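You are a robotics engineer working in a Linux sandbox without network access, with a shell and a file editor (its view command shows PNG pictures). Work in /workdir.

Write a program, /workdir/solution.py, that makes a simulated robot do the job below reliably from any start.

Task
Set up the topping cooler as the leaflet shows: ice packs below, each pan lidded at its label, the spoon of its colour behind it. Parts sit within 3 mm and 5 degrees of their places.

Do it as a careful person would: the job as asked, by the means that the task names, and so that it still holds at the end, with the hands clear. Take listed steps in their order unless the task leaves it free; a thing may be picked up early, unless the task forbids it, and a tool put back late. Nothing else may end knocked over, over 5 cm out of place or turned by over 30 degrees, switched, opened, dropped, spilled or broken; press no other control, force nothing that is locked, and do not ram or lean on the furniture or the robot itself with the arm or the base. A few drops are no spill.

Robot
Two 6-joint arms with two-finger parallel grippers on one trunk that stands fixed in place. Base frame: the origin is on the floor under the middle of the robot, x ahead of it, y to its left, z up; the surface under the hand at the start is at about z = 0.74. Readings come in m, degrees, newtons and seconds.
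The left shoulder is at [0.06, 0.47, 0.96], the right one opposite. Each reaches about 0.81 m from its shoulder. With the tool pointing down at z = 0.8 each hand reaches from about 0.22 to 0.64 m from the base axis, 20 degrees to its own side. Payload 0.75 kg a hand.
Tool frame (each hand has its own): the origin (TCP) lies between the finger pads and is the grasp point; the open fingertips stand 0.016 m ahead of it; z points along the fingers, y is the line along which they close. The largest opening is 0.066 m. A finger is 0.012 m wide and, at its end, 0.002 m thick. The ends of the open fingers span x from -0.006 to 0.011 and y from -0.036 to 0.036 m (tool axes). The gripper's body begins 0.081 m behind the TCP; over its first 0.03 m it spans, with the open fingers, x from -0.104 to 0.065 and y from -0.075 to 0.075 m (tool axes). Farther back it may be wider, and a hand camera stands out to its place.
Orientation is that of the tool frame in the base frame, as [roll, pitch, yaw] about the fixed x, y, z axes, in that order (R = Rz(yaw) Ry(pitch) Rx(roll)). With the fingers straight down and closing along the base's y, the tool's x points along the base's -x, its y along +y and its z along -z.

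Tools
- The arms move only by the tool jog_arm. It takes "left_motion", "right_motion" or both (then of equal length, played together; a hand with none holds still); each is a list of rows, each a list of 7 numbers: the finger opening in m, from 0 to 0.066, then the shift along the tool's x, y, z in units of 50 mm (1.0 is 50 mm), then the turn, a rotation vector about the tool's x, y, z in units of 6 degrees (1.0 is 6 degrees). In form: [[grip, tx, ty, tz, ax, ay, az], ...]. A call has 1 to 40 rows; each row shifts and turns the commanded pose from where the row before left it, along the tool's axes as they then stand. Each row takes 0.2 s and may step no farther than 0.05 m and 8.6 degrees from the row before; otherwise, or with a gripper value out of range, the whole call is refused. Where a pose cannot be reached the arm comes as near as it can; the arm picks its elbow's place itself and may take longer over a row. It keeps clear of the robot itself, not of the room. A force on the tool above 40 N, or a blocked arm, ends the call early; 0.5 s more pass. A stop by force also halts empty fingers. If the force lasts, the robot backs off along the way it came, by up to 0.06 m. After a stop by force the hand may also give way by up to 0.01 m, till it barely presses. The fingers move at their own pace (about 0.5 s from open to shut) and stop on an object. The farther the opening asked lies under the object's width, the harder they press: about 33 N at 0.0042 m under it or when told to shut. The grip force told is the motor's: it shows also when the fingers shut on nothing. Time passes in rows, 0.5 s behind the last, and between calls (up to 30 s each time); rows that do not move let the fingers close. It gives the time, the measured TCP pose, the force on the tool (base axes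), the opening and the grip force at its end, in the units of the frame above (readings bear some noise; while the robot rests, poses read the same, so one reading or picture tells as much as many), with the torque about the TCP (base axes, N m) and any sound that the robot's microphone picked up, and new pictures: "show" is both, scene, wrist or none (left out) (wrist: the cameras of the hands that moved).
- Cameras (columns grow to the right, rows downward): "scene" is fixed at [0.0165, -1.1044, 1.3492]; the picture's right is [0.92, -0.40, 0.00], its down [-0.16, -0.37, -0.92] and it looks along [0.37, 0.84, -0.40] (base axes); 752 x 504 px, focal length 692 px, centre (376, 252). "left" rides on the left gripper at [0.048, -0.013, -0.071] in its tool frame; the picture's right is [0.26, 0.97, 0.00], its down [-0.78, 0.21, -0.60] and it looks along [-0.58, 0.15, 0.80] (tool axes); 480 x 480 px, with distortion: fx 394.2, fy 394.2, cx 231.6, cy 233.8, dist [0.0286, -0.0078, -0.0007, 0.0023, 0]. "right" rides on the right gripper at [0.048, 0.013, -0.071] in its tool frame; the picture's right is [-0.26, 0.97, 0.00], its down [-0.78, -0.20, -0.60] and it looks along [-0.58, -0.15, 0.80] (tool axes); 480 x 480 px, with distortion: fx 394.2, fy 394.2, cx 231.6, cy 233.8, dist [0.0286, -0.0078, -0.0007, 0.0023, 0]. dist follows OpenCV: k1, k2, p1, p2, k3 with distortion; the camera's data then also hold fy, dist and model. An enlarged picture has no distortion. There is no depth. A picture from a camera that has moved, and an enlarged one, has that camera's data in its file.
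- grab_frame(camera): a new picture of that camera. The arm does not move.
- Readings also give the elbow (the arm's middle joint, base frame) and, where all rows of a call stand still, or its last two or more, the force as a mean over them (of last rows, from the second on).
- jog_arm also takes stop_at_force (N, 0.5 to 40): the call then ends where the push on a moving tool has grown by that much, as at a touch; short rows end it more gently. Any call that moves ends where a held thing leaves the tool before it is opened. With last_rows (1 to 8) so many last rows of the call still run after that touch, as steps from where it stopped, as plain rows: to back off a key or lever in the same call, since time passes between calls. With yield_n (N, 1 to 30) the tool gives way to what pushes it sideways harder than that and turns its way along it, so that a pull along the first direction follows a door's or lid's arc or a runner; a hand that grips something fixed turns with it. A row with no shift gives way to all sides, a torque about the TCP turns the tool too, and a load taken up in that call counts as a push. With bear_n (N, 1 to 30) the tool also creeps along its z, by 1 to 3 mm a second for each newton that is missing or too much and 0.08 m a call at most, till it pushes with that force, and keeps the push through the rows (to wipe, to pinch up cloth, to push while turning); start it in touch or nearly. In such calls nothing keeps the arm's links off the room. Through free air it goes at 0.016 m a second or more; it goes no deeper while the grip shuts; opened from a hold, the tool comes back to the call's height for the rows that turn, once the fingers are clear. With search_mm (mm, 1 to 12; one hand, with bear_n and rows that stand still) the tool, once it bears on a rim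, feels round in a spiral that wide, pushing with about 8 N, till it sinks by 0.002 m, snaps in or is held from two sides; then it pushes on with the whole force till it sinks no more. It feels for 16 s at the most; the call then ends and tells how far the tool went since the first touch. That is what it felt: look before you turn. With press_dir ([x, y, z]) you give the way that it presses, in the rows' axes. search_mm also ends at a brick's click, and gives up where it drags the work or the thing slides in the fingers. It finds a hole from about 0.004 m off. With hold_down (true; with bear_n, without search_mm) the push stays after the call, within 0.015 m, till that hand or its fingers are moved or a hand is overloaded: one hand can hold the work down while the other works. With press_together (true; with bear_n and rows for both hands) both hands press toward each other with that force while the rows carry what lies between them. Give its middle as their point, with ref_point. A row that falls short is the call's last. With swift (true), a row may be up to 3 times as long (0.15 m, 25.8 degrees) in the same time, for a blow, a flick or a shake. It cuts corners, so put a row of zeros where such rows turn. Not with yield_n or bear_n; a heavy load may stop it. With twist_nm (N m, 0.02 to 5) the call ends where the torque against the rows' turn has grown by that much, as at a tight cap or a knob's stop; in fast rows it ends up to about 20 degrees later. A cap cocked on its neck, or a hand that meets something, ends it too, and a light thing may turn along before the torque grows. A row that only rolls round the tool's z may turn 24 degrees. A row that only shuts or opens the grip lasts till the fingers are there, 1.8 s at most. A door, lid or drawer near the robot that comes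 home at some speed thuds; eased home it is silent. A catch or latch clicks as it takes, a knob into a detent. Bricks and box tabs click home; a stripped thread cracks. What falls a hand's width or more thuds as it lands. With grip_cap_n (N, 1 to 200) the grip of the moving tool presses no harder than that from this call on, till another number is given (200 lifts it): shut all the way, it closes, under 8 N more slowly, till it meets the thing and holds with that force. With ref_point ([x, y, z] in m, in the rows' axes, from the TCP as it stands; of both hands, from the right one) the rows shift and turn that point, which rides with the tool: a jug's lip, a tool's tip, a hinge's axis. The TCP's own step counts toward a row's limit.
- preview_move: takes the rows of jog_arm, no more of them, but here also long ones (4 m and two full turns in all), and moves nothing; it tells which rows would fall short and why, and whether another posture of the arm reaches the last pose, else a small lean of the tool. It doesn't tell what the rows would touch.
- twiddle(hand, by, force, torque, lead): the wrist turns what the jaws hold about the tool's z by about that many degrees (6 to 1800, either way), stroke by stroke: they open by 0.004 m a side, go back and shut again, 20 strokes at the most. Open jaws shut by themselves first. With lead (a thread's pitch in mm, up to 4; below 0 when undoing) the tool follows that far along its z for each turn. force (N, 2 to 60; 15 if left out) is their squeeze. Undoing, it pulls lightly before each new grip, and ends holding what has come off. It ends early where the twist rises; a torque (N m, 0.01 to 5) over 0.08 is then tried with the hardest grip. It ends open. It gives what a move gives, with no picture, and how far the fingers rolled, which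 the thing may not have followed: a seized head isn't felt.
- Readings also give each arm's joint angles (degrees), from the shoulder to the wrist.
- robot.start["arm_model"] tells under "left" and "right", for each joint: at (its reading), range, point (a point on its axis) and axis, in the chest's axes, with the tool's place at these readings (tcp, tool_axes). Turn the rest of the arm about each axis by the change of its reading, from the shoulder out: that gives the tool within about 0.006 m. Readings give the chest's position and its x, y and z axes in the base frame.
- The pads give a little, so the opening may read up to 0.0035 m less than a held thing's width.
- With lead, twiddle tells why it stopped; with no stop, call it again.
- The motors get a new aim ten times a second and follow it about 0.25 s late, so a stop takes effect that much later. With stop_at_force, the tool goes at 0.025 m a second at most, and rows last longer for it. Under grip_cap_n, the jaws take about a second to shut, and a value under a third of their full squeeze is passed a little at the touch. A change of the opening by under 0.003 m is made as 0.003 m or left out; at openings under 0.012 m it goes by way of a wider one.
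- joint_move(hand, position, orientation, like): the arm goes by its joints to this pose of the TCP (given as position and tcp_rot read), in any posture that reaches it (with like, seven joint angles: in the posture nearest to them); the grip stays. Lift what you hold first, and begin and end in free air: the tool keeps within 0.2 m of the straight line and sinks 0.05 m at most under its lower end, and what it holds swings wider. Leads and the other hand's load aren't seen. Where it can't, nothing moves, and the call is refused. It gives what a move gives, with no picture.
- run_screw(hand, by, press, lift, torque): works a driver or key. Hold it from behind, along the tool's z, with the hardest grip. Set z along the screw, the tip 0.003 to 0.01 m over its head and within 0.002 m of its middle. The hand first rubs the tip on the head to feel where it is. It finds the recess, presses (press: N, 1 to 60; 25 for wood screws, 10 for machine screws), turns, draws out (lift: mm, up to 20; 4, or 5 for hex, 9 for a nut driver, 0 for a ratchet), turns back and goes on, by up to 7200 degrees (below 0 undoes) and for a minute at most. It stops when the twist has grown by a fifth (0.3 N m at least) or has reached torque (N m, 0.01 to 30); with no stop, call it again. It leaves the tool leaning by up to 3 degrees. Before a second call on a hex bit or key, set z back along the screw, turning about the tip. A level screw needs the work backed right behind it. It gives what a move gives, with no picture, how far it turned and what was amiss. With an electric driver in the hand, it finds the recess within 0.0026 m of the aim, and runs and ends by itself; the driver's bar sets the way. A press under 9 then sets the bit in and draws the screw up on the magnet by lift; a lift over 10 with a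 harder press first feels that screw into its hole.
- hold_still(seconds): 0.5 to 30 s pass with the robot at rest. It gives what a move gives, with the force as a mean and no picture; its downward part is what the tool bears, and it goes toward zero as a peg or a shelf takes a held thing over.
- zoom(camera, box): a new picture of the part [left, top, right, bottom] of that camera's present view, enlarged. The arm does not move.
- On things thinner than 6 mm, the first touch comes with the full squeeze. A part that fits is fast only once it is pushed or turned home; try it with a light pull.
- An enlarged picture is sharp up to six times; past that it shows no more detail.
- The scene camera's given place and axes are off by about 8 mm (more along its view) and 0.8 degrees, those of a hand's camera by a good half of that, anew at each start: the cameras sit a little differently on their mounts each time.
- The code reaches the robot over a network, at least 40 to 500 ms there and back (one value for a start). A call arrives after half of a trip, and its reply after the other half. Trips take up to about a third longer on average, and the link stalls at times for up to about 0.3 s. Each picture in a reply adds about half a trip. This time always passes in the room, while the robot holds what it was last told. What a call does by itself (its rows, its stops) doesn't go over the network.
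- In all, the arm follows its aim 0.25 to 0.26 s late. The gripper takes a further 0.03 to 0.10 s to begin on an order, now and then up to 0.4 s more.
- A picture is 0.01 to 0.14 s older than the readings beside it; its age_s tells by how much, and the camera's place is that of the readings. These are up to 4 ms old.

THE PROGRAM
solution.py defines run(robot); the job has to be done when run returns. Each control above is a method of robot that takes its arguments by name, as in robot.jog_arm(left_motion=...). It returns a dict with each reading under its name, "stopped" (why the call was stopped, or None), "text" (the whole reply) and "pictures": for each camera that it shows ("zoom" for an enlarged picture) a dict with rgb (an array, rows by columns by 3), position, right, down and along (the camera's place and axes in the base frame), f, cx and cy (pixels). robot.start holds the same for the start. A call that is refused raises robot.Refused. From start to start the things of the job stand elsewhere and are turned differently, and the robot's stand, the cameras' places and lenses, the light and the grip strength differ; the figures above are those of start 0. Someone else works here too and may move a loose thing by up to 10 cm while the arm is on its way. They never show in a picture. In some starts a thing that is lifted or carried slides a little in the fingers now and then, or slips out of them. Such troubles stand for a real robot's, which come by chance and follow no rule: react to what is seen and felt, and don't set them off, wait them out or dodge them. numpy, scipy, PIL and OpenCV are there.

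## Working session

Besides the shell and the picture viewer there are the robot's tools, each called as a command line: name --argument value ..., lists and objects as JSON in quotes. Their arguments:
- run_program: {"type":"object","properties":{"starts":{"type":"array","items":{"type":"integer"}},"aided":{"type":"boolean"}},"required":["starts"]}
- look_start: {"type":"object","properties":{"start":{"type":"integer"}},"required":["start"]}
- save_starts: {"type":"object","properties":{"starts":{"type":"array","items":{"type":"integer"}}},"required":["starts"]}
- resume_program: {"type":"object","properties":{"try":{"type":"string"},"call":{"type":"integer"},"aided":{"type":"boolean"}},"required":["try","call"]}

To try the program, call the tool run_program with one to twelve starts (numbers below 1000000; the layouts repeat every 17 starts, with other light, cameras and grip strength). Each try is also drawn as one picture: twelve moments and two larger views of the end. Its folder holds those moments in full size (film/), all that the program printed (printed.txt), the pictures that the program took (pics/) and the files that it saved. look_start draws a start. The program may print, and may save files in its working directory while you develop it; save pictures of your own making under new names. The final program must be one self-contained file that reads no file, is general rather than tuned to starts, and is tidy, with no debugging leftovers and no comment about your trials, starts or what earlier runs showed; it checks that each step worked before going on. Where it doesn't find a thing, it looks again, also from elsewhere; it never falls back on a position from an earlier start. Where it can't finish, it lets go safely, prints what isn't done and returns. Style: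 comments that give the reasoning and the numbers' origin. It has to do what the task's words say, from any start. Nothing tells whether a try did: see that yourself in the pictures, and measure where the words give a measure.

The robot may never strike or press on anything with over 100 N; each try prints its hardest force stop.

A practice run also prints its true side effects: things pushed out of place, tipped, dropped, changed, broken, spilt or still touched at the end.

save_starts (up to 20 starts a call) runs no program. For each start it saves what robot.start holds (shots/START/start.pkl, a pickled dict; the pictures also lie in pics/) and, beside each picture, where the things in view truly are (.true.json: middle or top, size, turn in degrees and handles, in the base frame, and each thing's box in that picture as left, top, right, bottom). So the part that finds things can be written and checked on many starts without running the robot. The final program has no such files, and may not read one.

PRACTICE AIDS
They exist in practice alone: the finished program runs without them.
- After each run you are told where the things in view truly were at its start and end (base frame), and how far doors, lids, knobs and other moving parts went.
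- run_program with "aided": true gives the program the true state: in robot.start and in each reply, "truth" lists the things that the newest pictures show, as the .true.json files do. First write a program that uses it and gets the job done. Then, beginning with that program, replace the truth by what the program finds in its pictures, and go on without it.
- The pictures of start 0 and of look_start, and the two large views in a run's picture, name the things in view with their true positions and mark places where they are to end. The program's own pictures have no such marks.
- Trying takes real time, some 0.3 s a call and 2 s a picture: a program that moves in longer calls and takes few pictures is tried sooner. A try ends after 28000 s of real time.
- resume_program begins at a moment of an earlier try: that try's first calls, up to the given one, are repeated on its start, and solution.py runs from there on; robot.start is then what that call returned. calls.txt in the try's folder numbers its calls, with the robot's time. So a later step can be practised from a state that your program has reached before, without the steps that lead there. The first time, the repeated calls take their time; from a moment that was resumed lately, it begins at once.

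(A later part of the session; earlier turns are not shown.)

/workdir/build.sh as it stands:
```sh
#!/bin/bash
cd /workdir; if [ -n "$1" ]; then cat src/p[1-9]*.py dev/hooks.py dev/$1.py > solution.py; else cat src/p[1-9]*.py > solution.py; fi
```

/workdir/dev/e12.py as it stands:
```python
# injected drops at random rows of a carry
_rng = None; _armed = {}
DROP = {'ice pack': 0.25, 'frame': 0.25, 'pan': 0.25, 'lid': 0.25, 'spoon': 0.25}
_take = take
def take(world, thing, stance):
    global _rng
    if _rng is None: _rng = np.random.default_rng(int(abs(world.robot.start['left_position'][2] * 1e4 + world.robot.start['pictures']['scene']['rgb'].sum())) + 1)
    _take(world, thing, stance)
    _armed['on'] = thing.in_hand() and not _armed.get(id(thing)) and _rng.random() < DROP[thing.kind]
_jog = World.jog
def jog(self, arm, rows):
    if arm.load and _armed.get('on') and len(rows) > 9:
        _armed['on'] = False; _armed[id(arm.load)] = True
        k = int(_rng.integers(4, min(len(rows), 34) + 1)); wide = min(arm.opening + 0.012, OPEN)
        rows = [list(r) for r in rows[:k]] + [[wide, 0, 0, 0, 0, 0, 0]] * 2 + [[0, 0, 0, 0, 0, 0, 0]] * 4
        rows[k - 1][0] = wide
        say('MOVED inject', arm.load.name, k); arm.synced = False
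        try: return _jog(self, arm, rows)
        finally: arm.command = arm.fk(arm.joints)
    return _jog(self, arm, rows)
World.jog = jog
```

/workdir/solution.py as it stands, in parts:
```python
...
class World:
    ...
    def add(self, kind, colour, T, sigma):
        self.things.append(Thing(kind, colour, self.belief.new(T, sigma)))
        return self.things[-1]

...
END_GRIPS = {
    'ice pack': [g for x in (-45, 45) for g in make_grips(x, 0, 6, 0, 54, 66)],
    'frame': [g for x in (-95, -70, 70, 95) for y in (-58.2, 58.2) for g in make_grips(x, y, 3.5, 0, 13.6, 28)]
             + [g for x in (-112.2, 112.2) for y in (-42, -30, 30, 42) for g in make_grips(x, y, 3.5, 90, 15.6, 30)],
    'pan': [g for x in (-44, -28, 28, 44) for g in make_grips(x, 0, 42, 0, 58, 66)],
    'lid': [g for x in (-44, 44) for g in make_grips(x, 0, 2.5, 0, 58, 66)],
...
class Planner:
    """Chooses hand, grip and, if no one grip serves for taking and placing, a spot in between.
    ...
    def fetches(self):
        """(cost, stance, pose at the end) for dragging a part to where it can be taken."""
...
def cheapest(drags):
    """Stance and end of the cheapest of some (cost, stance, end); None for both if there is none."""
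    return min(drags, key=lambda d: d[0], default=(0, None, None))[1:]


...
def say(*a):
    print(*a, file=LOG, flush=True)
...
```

```bash
cd /workdir && cat src/p6_world.py
```

```text
# ---------------------------------------------------------------------------- the robot in its room

# The share of a thing's edges that has to be borne out; chance gives about 0.15, a true fit over 0.4.
SUPPORT = {'cooler': 0.3, 'leaflet': 0.25, 'frame': 0.35, 'stand': 0.35, 'lid': 0.3, 'ice pack': 0.27,
           'pan': 0.28, 'spoon': 0.3}
# The same over all views from close by.  It is stricter for lids and pans, whose rims are so alike.
PROOF = {'cooler': 0.25, 'frame': 0.38, 'stand': 0.45, 'lid': 0.48, 'ice pack': 0.3, 'pan': 0.45, 'spoon': 0.38}
NOWHERE = np.eye(4)     # a thing that is not found is kept on the floor under the robot, out of the way


class Thing:
    """A thing whose pose is estimated relative to its holder: an arm, another thing, or none."""

    def __init__(self, kind, colour, estimate):
        self.kind, self.colour, self.estimate = kind, colour, estimate
        self.shape, self.rank, self.holder = SHAPES[kind], list(SHAPES).index(kind), None
        self.name = f'{colour} {kind}' if colour else kind
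        self.taken_from, self.proof = NOWHERE, PROOF.get(kind)

    def pose(self, readings=None):
        return self.holder.pose(readings) @ self.estimate.value if self.holder else self.estimate.value

    def unknowns(self):
        return [self.estimate] + (self.holder.unknowns() if self.holder else [])

    def in_hand(self):
        return isinstance(self.holder, Arm)

    def found(self):
        return self.pose()[2, 3] > TABLE / 2


class World:
    """Both arms, the three cameras and the things: looking, clearance and moving."""

    # The arms' pedestals, and the space between them that the robot keeps its hands out of.
    FIXED = np.array([[[-0.08, y - 0.1, 0.7], [0.17, y + 0.1, 0.9]] for y in (-0.47, 0.47)]
                     + [[[-0.2, -0.8, 0.7], [0.195, 0.8, 0.85]]])

    # While a thing is not found, all under this height counts as taken: a pan on top of the lids.
    CEILING = TABLE + 0.17

    def __init__(self, robot):
        self.robot, self.belief = robot, Belief()
        self.arms = {name: Arm(robot, self.belief, name) for name in ('left', 'right')}
        self.scene = self.belief.new(camera_pose(robot.start['pictures']['scene']), sigmas(np.array([8, 8, 14]), 0.8))
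        self.things = []
        self.counter_colour = dict.fromkeys(('scene', 'left', 'right'), np.log([170.0, 155, 130]))
        self.ceiling = self.CEILING

    def other(self, arm):
        return self.arms['right' if arm.name == 'left' else 'left']

    def add(self, kind, colour, T, sigma):
        self.things.append(Thing(kind, colour, self.belief.new(T, sigma)))
        return self.things[-1]

    def all(self, kind):
        return [thing for thing in self.things if thing.kind == kind]

    def hand_over(self, thing, holder, doubt, T=None):
        """Give a thing, where it is or at T, to a new holder."""
        T = thing.pose() if T is None else T
        if thing.in_hand():
            thing.holder.load = None
        elif isinstance(holder, Arm):
            thing.taken_from = T
        thing.holder, thing.estimate.value = holder, inv(holder.pose()) @ T if holder else T
        if thing.in_hand():
            holder.load = thing
        self.belief.forget(thing.estimate, doubt)

    # ---- looking

    def readings(self):
        return {name: Reading(arm.joints, arm.opening) for name, arm in self.arms.items()}

    def camera(self, name, readings=None):
        if name == 'scene':
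            return self.scene.value
        arm = self.arms[name]
        return arm.pose(readings) @ arm.mount.value

    def picture(self, camera, centre=None, width=None):
        """A new picture; with centre and width, of that part of the room, enlarged."""
        lens = self.robot.start['pictures'][camera]
        full, reply = np.array(lens['rgb'].shape[1::-1]), None
        if centre is not None:
            p = apply(inv(self.camera(camera)), centre)
            half = full / 2 * max(lens['f'] * width / max(p[2], 0.02) / full[1], 1 / 6)
            if half[1] < 0.42 * full[1]:
                middle = np.clip(p[:2] / p[2] * lens['f'] + (lens['cx'], lens['cy']), half, full - half)
                reply = self.robot.zoom(camera=camera, box=[int(v) for v in (*(middle - half), *(middle + half))])
        picture = reply['pictures']['zoom'] if reply else self.robot.grab_frame(camera=camera)['pictures'][camera]
        if camera in self.arms:
            self.arms[camera].note_picture(picture)
        return View(picture, camera, self.readings())

    def robot_depth(self, view):
        """For each pixel, how far away the robot's own body blocks the view."""
        if view.depth is not None:
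            return view.depth
        back = inv(self.camera(view.camera, view.readings))
        depth = np.full(view.size[::-1], 9.0, np.float32)
        for name, arm in self.arms.items():
            joints, opening = view.readings[name]
            if name == view.camera:     # the rest lies behind it
                blocks = [apply(arm.tool(joints), b) for b in arm.hand_blocks(opening)[:8]]
            else:
                blocks = arm.blocks(arm.true_joints(joints), opening)
                blocks.append(corners(*self.FIXED[int(arm.side > 0)]))
            for block in blocks:
                points = apply(back, block).reshape(8, 3)
                if points[:, 2].min() < 0.01 < points[:, 2].max():
                    points = apply(back, skin(block, 10 * MM))
                points = points[points[:, 2] > 0.01]
                if len(points) > 2:
                    hull = cv2.convexHull(np.clip(view.project(points), -9000, 9000).astype(np.int32))
                    layer = np.full_like(depth, 9.0)
                    cv2.fillConvexPoly(layer, hull, float(points[:, 2].min()))
                    np.minimum(depth, layer, out=depth)
        view.depth = cv2.erode(depth, np.ones((13, 13), np.uint8))
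        return view.depth

    def visibility(self, view, thing=None):
        """A test for points (in the camera's axes): are they clear of the robot and the other things?"""
        depth, camera = self.robot_depth(view), self.camera(view.camera, view.readings)
        # An edge right beside a part that was put in or on later would be mistaken for that part's.
        others = [(t.shape.boxes, inv(t.pose(view.readings)) @ camera, 2.5 if thing and t.rank > thing.rank else 0.3)
                  for t in self.things if t is not thing and t.kind != 'leaflet']

        def visible(points):
            pixel = np.clip(view.project(points), 0, view.size - 1).astype(int)
            free = depth[pixel[:, 1], pixel[:, 0]] > points[:, 2]
            # Things rest on each other, so a sight line starts 3 mm in front of its point.
            start = points - unit(points) * 3 * MM
            for boxes, T, grow in others:
                free &= ~behind_boxes(apply(T, start), T[:3, 3], boxes, grow * MM)
            return free
        return visible

    def relation(self, view, thing):
        """The thing's pose in the camera as a function, and the unknowns it depends on."""
        arm = self.arms.get(view.camera)
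        unknowns = thing.unknowns() + ([arm.offset, arm.sway, arm.mount] if arm else [self.scene])
        return (lambda: inv(self.camera(view.camera, view.readings)) @ thing.pose(view.readings),
                list(dict.fromkeys(unknowns)))

    def take_in(self, view, thing, fit):
        self.belief.fuse(*self.relation(view, thing), fit.pose, fit.information)

    def fit(self, view, thing, learn=False):
        """Fit a thing where it is expected; with learn, a fit that holds goes into the estimate."""
        expected, cov = self.belief.expect(*self.relation(view, thing))
        visible = self.visibility(view, thing)
        fit = fit_edges(thing.shape, view, expected, cov, visible)
        if fit is None and thing.in_hand() and thing.holder.name == view.camera:
            # Of a spoon between the fingers only the end may show.
            fit = fit_edges(thing.shape, view, expected, cov, visible, spacing=3.5)
        if learn and fit and fit.support > SUPPORT[thing.kind]:
            self.take_in(view, thing, fit)
        return fit

    # ---- clearance

    def obstacles(self, ignore=(), extra=()):
        """(shape, inverse pose) of the things that stand about; extra adds (shape, pose) pairs."""
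        standing = [(t.shape, t.pose()) for t in self.things if not t.in_hand() and t not in ignore]
        return [(shape, inv(T)) for shape, T in [*standing, *extra]]

    def distances(self, points, obstacles, limit=0.04, floor=True):
        """Each point's distance from the obstacles and (with floor) the counter, up to the limit."""
        gap = np.minimum(points[:, 2] - (self.ceiling if floor else 0), limit)
        for shape, back in obstacles:
            local = points @ back[:3, :3].T + back[:3, 3]
            near = (np.abs(local - shape.middle) < shape.bounds[1] - shape.middle + limit).all(1)
            if near.any():
                gap[near] = np.minimum(gap[near], box_distance(local[near], shape.boxes))
        near = points[:, 0] < self.FIXED[:, 1, 0].max() + limit
        gap[near] = np.minimum(gap[near], box_distance(points[near], self.FIXED))
        return gap

    def keep_off(self, arm, postures=None):
        """A search tree of an arm's body, now or in those postures, for the other arm to keep off."""
        postures = [arm.true_joints()] if postures is None else postures
        points = [arm.body(q, OPEN)[0][::3] for q in postures]
        if arm.load:
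            points += [apply(arm.fk(q) @ arm.load.estimate.value, arm.load.shape.skin) for q in postures]
        return cKDTree(np.concatenate(points))

    def room(self, arm, q, obstacles, neighbour):
        """Free room round an arm and its load.  Between the arms 20 mm count as none."""
        points, margin = arm.body(q, arm.opening)
        if arm.load:
            carried = apply(arm.fk(q) @ arm.load.estimate.value, arm.load.shape.skin)
            points, margin = np.r_[points, carried], np.r_[margin, np.zeros(len(carried))]
        apart = neighbour.query(points[::3], distance_upper_bound=0.07)[0].min() - 0.02
        return min((self.distances(points, obstacles) - margin).min(), apart)

    # ---- moving

    def jog(self, arm, rows):
        """Play rows.  A stop drops the command, which then has to be set anew in free air."""
        for first in range(0, len(rows), 40):
            motion = [[float(v) for v in row] for row in rows[first:first + 40]]
            try:
                reply = self.robot.jog_arm(**{arm.name + '_motion': motion})
                why = reply['stopped'] or next((reply[key] for key in reply if 'out of reach' in key), None)
            except self.robot.Refused as refusal:
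                why = f'refused: {refusal}'
            if why:
                reply = self.robot.hold_still(seconds=1)    # time for the fingers to shut if they are empty
            for each in self.arms.values():
                each.note(reply)
            if why:
                arm.command, arm.synced = arm.fk(arm.joints), False
            if arm.load and arm.opening < 4 * MM:       # the thinnest grip is 10 mm
                dropped = arm.load
                self.hand_over(dropped, None, sigmas(1, 1))
                raise Lost(dropped, 'has slipped out of the fingers')
            if why:
                raise Trouble(f'the {arm.name} arm was stopped ({why})')

    def follow(self, arm, path):
        """Go through joint postures, one a row, and rest for a row at the last."""
        self.jog(arm, arm.rows_along([*path, path[-1]]))

    def slide(self, arm, T, step=0.01):
        """Move the tool straight to a pose close by."""
        q = arm.ik(T, arm.bend())
        path = None if q is None else self.line(arm, arm.true_joints(), q, step)
        if path is None:
            raise Trouble(f'the {arm.name} arm is at the end of its reach')
        self.follow(arm, path)
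        return q

    def settle(self, arm, T, tolerance, tries=8):
        """Move to a pose close by, and correct till fingertips or load are that close to it."""
        def miss():
            return np.linalg.norm(arm.miss(T, arm.true_joints()), axis=1).max()

        if miss() > 5 * MM:
            arm.learn(self.slide(arm, T), 0.4)
        for k in range(tries):
            if miss() < tolerance:
                break
            goal, arm.sense = arm.corrected(T), np.zeros(6)
            self.follow(arm, [goal])
            arm.learn(goal, 0.4 / (1 + k / 4))      # what is left after some tries is mostly scatter
        return miss()

    def set_fingers(self, arm, opening):
        arm.order = float(np.clip(opening, 0, OPEN))
        self.jog(arm, arm.rows_to(arm.command) * 2)

    def synchronise(self, arm):
        """Rows are relative to a command that is never told; a joint move sets it to a known one."""
        aim = arm.fk(arm.joints + arm.lag(arm.true_joints()) - arm.bias)
        turn = Rotation.from_matrix(aim[:3, :3]).as_euler('xyz', degrees=True)
        try:
            reply = self.robot.joint_move(hand=arm.name, position=aim[:3, 3].tolist(), orientation=turn.tolist())
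        except self.robot.Refused:
            return
        arm.note(reply)
        arm.command, arm.synced, arm.bias = aim, True, np.zeros(6)

    @staticmethod
    def glide(arm, q0, q1, step=0.02):
        """Postures from q0 to q1, all joints turning evenly."""
        far = np.linalg.norm(arm.fk(q0)[:3, 3] - arm.fk(q1)[:3, 3])
        n = int(max(far / step, np.linalg.norm(q1 - q0) / (6 * DEG))) + 1
        return list(np.linspace(q0, q1, n + 1)[1:])

    @staticmethod
    def line(arm, q0, q1, step=0.02):
        """Postures from q0 to q1 with the wrist on a straight line and the hand turning evenly,
        so that a level load stays level; None if the joints cannot do that."""
        A, B = arm.fk(q0), arm.fk(q1)
        turn = rotvec(B[:3, :3] @ A[:3, :3].T)
        w0, w1 = arm.wrist(A), arm.wrist(B)
        for way in (turn, turn - 2 * np.pi * unit(turn)):
            far = max(np.linalg.norm(w1 - w0), np.linalg.norm(B[:3, 3] - A[:3, 3]))
            n = int(max(far / step, np.linalg.norm(way) / (5 * DEG), np.abs(q1 - q0).max() / (5 * DEG))) + 1
            path = [q0]
            for t in np.arange(1, n + 1) / n:
                R = rot(way * t) @ A[:3, :3]
                q = arm.ik(pose(arm.shoulder + w0 + (w1 - w0) * t + arm.HAND * R[:, 2], R), np.sign(q0[4]))
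                if q is None or np.abs(q - path[-1]).max() > 25 * DEG or not arm.allowed(q, arm.SPARE):
                    break
                path.append(q)
            else:
                if np.abs(path[-1] - q1).max() < DEG:
                    return path[1:]
        return None

    @staticmethod
    def raised(arm, q, height, back):
        """The posture with the tool lifted to a height, and drawn back by that much or as the reach demands."""
        T = arm.fk(q)
        w = arm.wrist(T) + UP * max(height - T[2, 3], 0)
        level = np.linalg.norm(w[:2])
        fits = np.sqrt(max(max(0.585, np.linalg.norm(arm.wrist(T))) ** 2 - w[2] ** 2, 0.01))
        w[:2] *= max(min(level - back, fits), min(level, 0.25)) / level
        return arm.ik(shifted(T, w - arm.wrist(T)), np.sign(q[4]))

    def ways(self, arm, start, goal):
        """Postures to pass through, simplest first: straight, up and over, round by the front, and
        at last by way of random ones over both ends."""
        low, high = sorted(arm.fk(q)[2, 3] for q in (start, goal))
        heights, backs = [low] + [high + h for h in (0, 0.025, 0.05, 0.08, 0.12, 0.17, 0.24)], (0, 0.07, 0.15, 0.25)
        for height, back0, back1 in sorted(itertools.product(heights, backs, backs), key=lambda o: 3 * o[0] + o[1] + o[2]):
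            yield [self.raised(arm, q, height, back) for q, back in ((start, 0), (start, back0), (goal, back1), (goal, 0))]
        rng, level = np.random.default_rng(0), arm.load and arm.load.kind == 'pan'

        def over(q):
            T, turn = arm.fk(q), rng.normal(size=3) * (not level, not level, 1.5) * 12 * DEG
            shift = rng.uniform((-0.15, -0.15, 0), (0.1, 0.15, 0.2))
            return arm.ik(pose(T[:3, 3] + shift, rot(turn) @ T[:3, :3]), np.sign(q[4]))

        exits, entries = ([over(q) for _ in range(150)] for q in (start, goal))
        for i, k in sorted(itertools.product(range(150), repeat=2), key=sum):
            yield [exits[i], entries[k]]

    def route(self, arm, goal):
        """A clear path to a posture, or None."""
        start, obstacles, neighbour = arm.true_joints(), self.obstacles(), self.keep_off(self.other(arm))
        ends = [(arm.fk(q), self.room(arm, q, obstacles, neighbour)) for q in (start, goal)]
        known = {}

        def clear(q):
            # The arm strays by up to 15 mm on the way; near the ends it is slow and may be closer.
            here = arm.fk(q)[:3, 3]
            needed = min(0.018, *[gap - 1.5 * MM + 0.12 * np.linalg.norm(here - T[:3, 3]) for T, gap in ends])
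            return self.room(arm, q, obstacles, neighbour) > needed

        def leg(a, b):
            key = a.tobytes() + b.tobytes()
            if key not in known:
                path = self.line(arm, a, b) if arm.load else None
                if path is None and not (arm.load and arm.load.kind == 'pan'):
                    path = self.glide(arm, a, b)
                known[key] = path if path and all(clear(q) for k in (0, 2, 1, 3) for q in path[::-1][k::4]) else None
            return known[key]

        for way in self.ways(arm, start, goal):
            if len(known) > 900:    # about 20 s of searching
                break
            if all(q is not None and arm.allowed(q, arm.SPARE) for q in way):
                stops = [start, *way, goal]
                pairs = [(a, b) for a, b in zip(stops, stops[1:]) if np.abs(a - b).max() > 0.01 * DEG]
                if all(leg(a, b) for a, b in pairs[-1:] + pairs):
                    # A pause keeps a corner sharp.
                    return [q for a, b in pairs for q in leg(a, b) + [b]] or [goal]
        return None

    def try_travel(self, arm, goal):
        path = None if goal is None else self.route(arm, goal)
        if path is not None:
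            self.follow(arm, path)
            if np.abs(arm.true_joints() - goal).max() > 8 * DEG:
                raise Trouble(f'the {arm.name} arm came to another posture than planned')
            arm.learn(goal, np.array([0.7, 0.7, 0.7, 0.4, 0.4, 0.5]))      # the wrist joints mostly scatter
        return path is not None

    def travel(self, arm, goal):
        if not self.try_travel(arm, goal):
            raise Trouble(f'no clear way for the {arm.name} arm')

    def home(self, arm):
        """Park an arm high at its own side, where it neither hides nor hinders anything."""
        parked = arm.ik(pose((0.3, 0.44 * arm.side, 1.15), lean(0, 10 * DEG)), 1)
        if arm.load:    # a turn of the waist alone keeps it level
            parked = self.raised(arm, arm.true_joints(), 1.0, 0)
            if parked is None:
                return
            parked[0] = 0
        if np.abs(parked - arm.true_joints()).max() > 10 * DEG:
            self.travel(arm, parked)
        if not arm.synced:
            self.synchronise(arm)

    def look_from(self, arm, postures):
        """A picture from each posture that the arm gets to, with the fingers wide so that they hide least."""
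        views = []
        for q in postures:
            if self.try_travel(arm, q):
                if arm.order < OPEN:
                    self.set_fingers(arm, OPEN)
                views.append(self.picture(arm.name))
        return views

    @staticmethod
    def aim(arm, target, heading, tilt, distance):
        """The tool pose from which the hand camera sees the target between the fingers."""
        R, mount = lean(heading, tilt), arm.mount.value
        sight = R @ mount[:3, :3] @ unit((0, -0.1, 1))
        return pose(np.asarray(target) - sight * distance - R @ mount[:3, 3], R)
```

```bash
cd /workdir && cat src/p7_search.py
```

```text
# ---------------------------------------------------------------------------- finding things

COLOURS = ('red', 'blue', 'brown')
LYING = pose((-65 * MM, 0, 5 * MM), rot_y(np.pi / 2))       # a spoon on its back, from its spot on the counter
# For each kind: its colour class (None: its own colour) and the mean height of what has that colour, mm.
LOOKS = {'cooler': ('dark', 36), 'leaflet': ('pale', 3), 'frame': ('pale', 10), 'stand': ('pale', 30),
         'lid': ('pale', 9), 'ice pack': ('cyan', 12), 'pan': (None, 48), 'spoon': (None, 6)}
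CELL = 3 * MM
MAP = np.stack(np.meshgrid(np.arange(0.19, 0.96, CELL), np.arange(-0.66, 0.66, CELL), [TABLE]), -1)[:, :, 0]


def colour_classes(world, view):
    """Masks of the picture's colours.  They are taken relative to the counter's beige, which
    cancels exposure and colour cast; white and grey things are then 0.15 to 0.4 less warm."""
    if view.classes is None:
        spots = apply(inv(world.camera(view.camera, view.readings)), MAP[::3, ::3].reshape(-1, 3))
        seen = np.log(view.colours(view.project(spots)[None])[0] + 8)[view.inside(spots)]
        warm, red = seen[:, 0] - seen[:, 2], seen[:, 0] - seen[:, 1]
        beige = seen[(warm > 0.13) & (warm < 0.55) & (red < 0.75 * warm) & (seen.mean(1) > np.log(85))]
        if len(beige) > 60:
            world.counter_colour[view.camera] = np.median(beige, 0)
        r, g, b = np.moveaxis(np.log(np.maximum(view.image, 0) + 8) - world.counter_colour[view.camera], 2, 0)
        light, warm, red = (r + g + b) / 3, r - b, r - g
        grey = (warm < -0.13) & (warm > -0.43)
        cyan = (warm < -0.43) & (red < 0.5 * warm) & (light > -0.7)
        view.classes = {'bare': (np.abs(warm) < 0.11) & (np.abs(red) < 0.05) & (light > -0.7),
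                        'pale': grey & (light > -0.5), 'dark': grey & (light < -0.25), 'cyan': cyan,
                        'blue': (warm < -0.43) & ~cyan, 'red': red > 0.45,
                        'brown': (red > 0.06) & (red < 0.45) & (light < -0.25)}
    return view.classes


def colour_at(world, views, points, thing=None):
    """For each colour class, its share among the sightings of these points; None if there are few."""
    votes = []
    for view in views:
        p = apply(inv(world.camera(view.camera, view.readings)), points)
        p = p[view.inside(p)]
        u, v = view.project(p[world.visibility(view, thing)(p)]).round().astype(int).T
        votes.append([mask[v, u] for mask in colour_classes(world, view).values()])
    votes = np.concatenate(votes, 1)
    return dict(zip(views[0].classes, votes.mean(1))) if votes.shape[1] > len(points) / 4 else None


def colour_of(thing):
    return LOOKS[thing.kind][0] or thing.colour


def coloured_points(thing):
    """Points on what has the thing's colour, which for a pan is only its collar."""
    return thing.shape.skin[thing.shape.skin[:, 2] > 37 * MM] if thing.kind == 'pan' else thing.shape.skin


def outlines(world, view, things):
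    """A picture that is 1 where these things are, else 0."""
    back, mask = inv(world.camera(view.camera, view.readings)), np.zeros(view.size[::-1], np.float32)
    for thing in things:
        for box in thing.shape.boxes:
            points = apply(back @ thing.pose(view.readings), corners(*box)).reshape(8, 3)
            if points[:, 2].min() > 0.01:
                cv2.fillConvexPoly(mask, cv2.convexHull(view.project(points).round().astype(np.int32)), 1)
    return mask


def colour_map(world, views, thing):
    """A plan of the counter: 1 where the thing's colour shows, -1 where another does, 0 where
    the robot or a known thing is in the way."""
    total, count = np.zeros((2, *MAP.shape[:2]), np.float32)
    for view in views:
        back = inv(world.camera(view.camera, view.readings))
        free = (world.robot_depth(view) > 8) * (1 - outlines(world, view, [t for t in world.things if t is not thing]))
        points = apply(back, MAP + UP * LOOKS[thing.kind][1] * MM)
        pixel = view.project(points)
        # A view counts by how steeply it looks down, which is how true its plan is.
        weight = view.inside(points) * view.colours(pixel, free) * (unit(points) @ back[:3, 2]) ** 4
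        total += weight * view.colours(pixel, colour_classes(world, view)[colour_of(thing)] * np.float32(2) - 1)
        count += weight
    return total / np.maximum(count, 0.02)


def candidates(world, views, thing, count):
    """The poses on the counter at which the thing's footprint fits its colour best."""
    plan = colour_map(world, views, thing)
    rest = LYING if thing.kind == 'spoon' else np.eye(4)
    boxes = thing.shape.boxes
    if thing.kind == 'leaflet':     # only its foot lies in the counter's plane
        boxes = [np.array([boxes[0, 0], boxes[0, 1] * (-0.7, 1, 1)])]
    # The cooler and the leaflet face the robot; the parts but the spoons look the same from both ends.
    span = {'cooler': 40, 'leaflet': 40, 'spoon': 180}.get(thing.kind, 90)
    yaws, half = np.arange(-span, span, 5) * DEG, int(thing.shape.size / 2 / CELL) + 7
    scores = []
    for yaw in yaws:
        inner = np.zeros((2 * half + 1, 2 * half + 1), np.float32)
        for box in boxes:
            outline = apply(pose(rotation=rot_z(yaw)) @ rest, corners(*box)).reshape(8, 3)[:, :2] / CELL + half
            cv2.fillConvexPoly(inner, cv2.convexHull((outline * 8).round().astype(np.int32)), 1, shift=3)
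        ring = cv2.dilate(inner, cv2.getStructuringElement(cv2.MORPH_ELLIPSE, (11, 11))) - inner
        scores.append(cv2.filter2D(plan, -1, inner / inner.sum() - 0.7 * ring / ring.sum(),
                                   borderType=cv2.BORDER_CONSTANT))
    best, turn = np.max(scores, 0), np.argmax(scores, 0)
    found = []
    least = max(0.6, 0.7 * best.max())      # a perfect match gives 1.7, a plain area of the colour 0.3
    while len(found) < count and best.max() > least:
        cell = np.unravel_index(best.argmax(), best.shape)
        found.append(on_table(*MAP[cell][:2], yaws[turn[cell]]) @ rest)
        best[np.linalg.norm(MAP - MAP[cell], axis=2) < 0.045] = 0
    return found


def standing(mm, degrees):
    """The doubt about a thing that rests on the counter, whose height and level are known well."""
    return sigmas(np.array([mm, mm, 1.2]), np.array([0.2, 0.2, degrees]))


def trespasses(world, thing):
    """Does the thing, as now estimated, lie deep inside another?  Then the fit has slid onto that one."""
    middle = apply(thing.pose(), thing.shape.boxes.mean(1))
    hollow = {'lid': world.all('pan'), 'spoon': world.all('cooler') + world.all('stand')}.get(thing.kind, [])
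    return any((box_distance(apply(back, middle), shape.boxes) < -1.5 * MM).mean() > 0.3
               for shape, back in world.obstacles([thing, *hollow]))


def locate(world, views, thing, guesses):
    """Try (pose, doubt) guesses for a thing against the pictures' edges, and keep the best one; of
    nearly equal ones, the first.  False, with nothing changed, if none is borne out.
    """
    before, best, outcome = world.belief.snapshot(), SUPPORT[thing.kind] + 0.05, None
    for T, doubt in guesses:
        thing.estimate.value = T
        # Doubts are given in level axes, also for a spoon that lies.
        world.belief.forget(thing.estimate, doubt, pose(thing.shape.middle * (thing.kind == 'spoon'), T[:3, :3].T))
        fits = [(world.fit(view, thing), view) for view in views]
        fits = sorted([f for f in fits if f[0]], key=lambda f: -f[0].support * f[0].count)
        if fits:
            world.take_in(fits[0][1], thing, fits[0][0])
            # The other views are now judged strictly, against what the first one has found.
            again = [fits[0][0]] + [world.fit(view, thing, learn=True) for _, view in fits[1:4]]
            counts, supports = np.array([(f.count, f.support) for f in again if f]).T
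            score = counts @ supports / (counts.sum() + 5)
            if score > best and not trespasses(world, thing):
                best, outcome = score + 0.02, world.belief.snapshot()
        world.belief.restore(before)
    world.belief.restore(outcome or before)
    return outcome is not None


def on_counter(world, views, thing):
    """Guesses for a thing that rests anywhere on the counter; a spoon may lie on either face."""
    doubt = standing(15, 4) if thing.kind in ('cooler', 'leaflet') else standing(6, 5)
    faces = (np.eye(4), HALF_TURN) if thing.kind == 'spoon' else (np.eye(4),)
    return [(T @ face, doubt) for T in candidates(world, views, thing, 4) for face in faces]


def colour_space(world, views, thing, origin, size):
    """A grid of cells in the room: 1 where all views show the thing's colour, and down to -1 as
    they show others.  Where a known thing of that colour would explain it, it counts 0.3."""
    cells = (np.indices(size).reshape(3, -1).T * CELL + origin).astype(np.float32).reshape(-1, size[2], 3)
    alike = [t for t in world.things if t is not thing and colour_of(t) == colour_of(thing)]
    votes, backs = [], [inv(world.camera(view.camera, view.readings)).astype(np.float32) for view in views]
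    for view, back in zip(views, backs):
        image = np.where(colour_classes(world, view)[colour_of(thing)], 1 - 0.7 * outlines(world, view, alike), -2)
        points = apply(back, cells)
        votes.append(view.colours(view.project(points), image.astype(np.float32)) * view.inside(points))
    votes = np.array(votes)
    likely = (votes > 0.2).sum(0) > 1
    votes = votes[:, likely]
    for vote, view, back in zip(votes, views, backs):
        visible, points = world.visibility(view, thing), apply(back, cells[likely])
        vote *= np.concatenate([visible(part) for part in np.array_split(points, len(points) // 20000 + 1)])
    space = np.full(likely.shape, -1, np.float32)
    space[likely] = np.maximum(votes.sum(0) / np.maximum((votes != 0).sum(0), 2), -1)
    return space.reshape(size)


def tumbled(world, views, thing, near):
    """Guesses for a part that has fallen within 0.24 m of a point, and may lie aslant on other things.

    A crowd of random poses climbs toward the one that is best filled with the part's colour.
    """
    origin, size = np.r_[near[:2] - 0.24, TABLE - 2 * CELL], np.array([160, 160, 56])
    space, rng = colour_space(world, views, thing, origin, size), np.random.default_rng(0)
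    marks = coloured_points(thing)
    middle = marks.mean(0)
    marks = rng.permutation(marks - middle)[:120] * 0.95
    seeds = np.argwhere(gaussian_filter(space, 1) > -0.1)
    if not len(seeds):
        return []
    count, spoon = 6000, thing.kind == 'spoon'
    places = origin + rng.choice(seeds, count) * CELL
    turns = (Rotation.from_rotvec(rng.uniform(-np.pi, np.pi, (count, 1)) * UP)
             * Rotation.from_rotvec(rng.normal(size=(count, 3)) * (1, 1, 0) * rng.choice((15, 15, 60), (count, 1)) * DEG)
             * Rotation.from_matrix(LYING[:3, :3] if spoon else np.eye(3))).as_matrix()
    for blur in (4, 2.5, 1.5, 1, 0.7):
        field = gaussian_filter(np.maximum(space, -0.3 if blur > 2 else -1), blur)

        def score(places, turns):
            points = places[:, None] + marks @ turns.transpose(0, 2, 1)
            return map_coordinates(field, ((points - origin) / CELL).T, order=1, cval=-1).mean(0)

        scores = score(places, turns)
        for _ in range(int(30 / blur)):
            stride = rng.uniform(0, blur * CELL, (len(places), 1))
            moved = places + rng.normal(size=places.shape) * stride
            turned = turns @ Rotation.from_rotvec(rng.normal(size=places.shape) * stride / thing.shape.reach).as_matrix()
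            trial = score(moved, turned)
            better = trial > scores
            places[better], turns[better], scores[better] = moved[better], turned[better], trial[better]
        best = np.argsort(-scores)[:len(places) * 2 // 5]
        places, turns = places[best], turns[best]
    found = []
    for place, R in zip(places, turns):
        T = pose(place - R @ middle, R)
        if all(mismatch(thing.shape, T, other) > 5 * MM for other in found):
            found.append(T)
    # The colour fits as well with the part turned over.  Only a spoon is looked for face down.
    over = HALF_TURN if spoon else pose(middle) @ np.diag([1.0, -1, -1, 1]) @ pose(-middle)
    guesses = [T @ face for T in found[:4] for face in (np.eye(4), over)]
    return [(T, sigmas(3, 6)) for T in guesses if spoon or T[2, 2] > -0.3]


def mismatch(shape, A, B):
    """How far a shape's corners at pose A lie from its corners at pose B, whichever way round."""
    return cKDTree(apply(A, shape.corners)).query(apply(B, shape.corners))[0].max()


# ---------------------------------------------------------------------------- looking round

# Places (m), headings and tilts (degrees) of the left hand that together show its half of the counter.
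SURVEY = ((0.30, 0.38, 1.08, -5, -8), (0.47, 0.34, 1.03, -10, -8), (0.36, 0.16, 1.02, -25, -10),
          (0.28, 0.18, 1.05, 5, -14))


def look_round(world, arm, shift=0.0):
    """Pictures of an arm's half of the counter; shift moves all viewpoints outward."""
    poses = [pose((x - shift / 2, (y + shift) * arm.side, z), lean((heading + 200 * shift) * arm.side * DEG, tilt * DEG))
             for x, y, z, heading, tilt in SURVEY]
    return world.look_from(arm, [arm.reach(T, 1) for T in poses])


def look_down(world, arm, cooler, front=0.0):
    """A picture of the cooler from straight above, or from that far in front.  Opposite edges then
    show alike, so that the drawings' errors cancel.  It is in a list, which may be empty."""
    options, C = [], cooler.pose()
    for heading, tilt in itertools.product(range(0, 360, 10), range(-50, 21, 10)):
        T = world.aim(arm, apply(C, UP * RIM * MM), heading * DEG, tilt * DEG, 0.28)
        q, camera = arm.reach(T, 1), inv(C) @ T @ arm.mount.value
        if q is not None:
            crosswise = abs(camera[0, 1])       # lengthwise it fits between the fingers
            options.append((np.linalg.norm(camera[:2, 3] + (front, 0)) / 0.015 + 4 * crosswise + strain(arm, q), q))
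    for _, q in sorted(options, key=lambda o: o[0])[:6]:
        views = world.look_from(arm, [q])
        if views:
            return views
    return []


def calibrate_mount(world, arm, views):
    """Find the camera's true place on the hand from the fingers' outlines.  In the mean of several
    pictures the room blurs away, also where it is as dark as the fingers.  False if they do not show."""
    views = [view for view in views if view.camera == arm.name]
    if not views:
        return False
    mean = copy.copy(views[0])
    mean.image = np.mean([view.image for view in views], 0)
    relation = (lambda: inv(arm.mount.value)), [arm.mount]
    fit = fit_edges(draw_fingers(mean.readings[arm.name].opening), mean, *world.belief.expect(*relation),
                    lambda points: np.ones(len(points), bool))
    if fit is None or fit.support < 0.5:
        return False
    world.belief.fuse(*relation, fit.pose, fit.information)
    return True


def look_at_cooler(world, arm, cooler, count=6):
    """Pictures of the cooler from postures as unlike as can be, so that each joint's offset shows."""
    obstacles, neighbour = world.obstacles(), world.keep_off(world.other(arm))
    options = []
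    for heading, tilt, distance in itertools.product(range(0, 360, 15), range(-60, 61, 10), (0.27, 0.34)):
        T = world.aim(arm, cooler.pose()[:3, 3] + UP * 0.05, heading * DEG, tilt * DEG, distance)
        q = arm.reach(T, 1)
        if (q is not None and (T @ arm.mount.value)[2, 2] < -0.5 and abs(q[3]) < 120 * DEG
                and abs(q[5]) < 150 * DEG and world.room(arm, q, obstacles, neighbour) > 0.02):
            options.append(q)
    chosen = [arm.true_joints()]
    for _ in range(min(count, len(options))):
        chosen.append(max(options, key=lambda q: np.linalg.norm((q - chosen) * (2, 2, 2, 1, 1.5, 0.7), axis=1).min()))
    return world.look_from(arm, sorted(chosen[1:], key=lambda q: q[5]))


def calibrate_arms(world, cooler, views, ignorant):
    """Find the joints' offsets from all pictures of the cooler; False if they do not agree.

    A first fit, made with degrees of doubt, may settle on the wrong one of two close edges.  So
    there are three rounds, each from the last one's result with less doubt, the best fits first.
    """
    unknowns = [cooler.estimate] + [arm.offset for arm in world.arms.values()]
    doubts = [standing(15, 3), Arm.OFFSET, Arm.OFFSET]
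    for share in (1, 0.4, 0.2):
        values = [unknown.value for unknown in unknowns]
        world.belief.restore(ignorant)
        for unknown, value, doubt in zip(unknowns, values, doubts):
            unknown.value = value
            world.belief.forget(unknown, np.maximum(doubt * share, np.minimum(doubt, standing(2, 0.5))))
        cooler.estimate.value = on_table(*values[0][:2, 3], yaw_of(values[0]))
        for view in views:
            view.depth = None
        fits = [(world.fit(view, cooler), view) for view in views]
        supports = []
        for _, view in sorted([f for f in fits if f[0] and f[0].count > 100], key=lambda f: -f[0].support):
            for arm in world.arms.values():
                arm.unsettle(0)
            fit = world.fit(view, cooler, learn=True)
            supports.append(fit.support if fit else 0)
    for arm in world.arms.values():
        arm.unsettle(0)
    return len(supports) >= 6 and np.median(supports) > SUPPORT['cooler'] + 0.08
```

```bash
cd /workdir && cat > dev/e14.py <<'EOF'
# forces one fetch (drag by an end grip) for a part of each kind
_forced = set()
_plan14 = Planner.plan
def plan(self, targets, patience):
    kind = self.thing.kind
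    if kind in END_GRIPS and kind not in _forced and not self.thing.holder:
        _forced.add(kind); t0 = time.time()
        ok = cheapest(self.fetches())[0] is not None
        say('MOVED force fetch', self.thing.name, ok, round(time.time() - t0))
        if ok: return None
    return _plan14(self, targets, patience)
Planner.plan = plan
EOF
cat dev/e12.py dev/e14.py | sed "s/DROP = .*/DROP = {'ice pack': 0.15, 'frame': 0.15, 'pan': 0.15, 'lid': 0.15, 'spoon': 0.25}/" > dev/e15.py && ./build.sh e15 && python -c "import ast;ast.parse(open('solution.py').read())" && cat dev/e8.py | head -5
```

```text
(no output)
```

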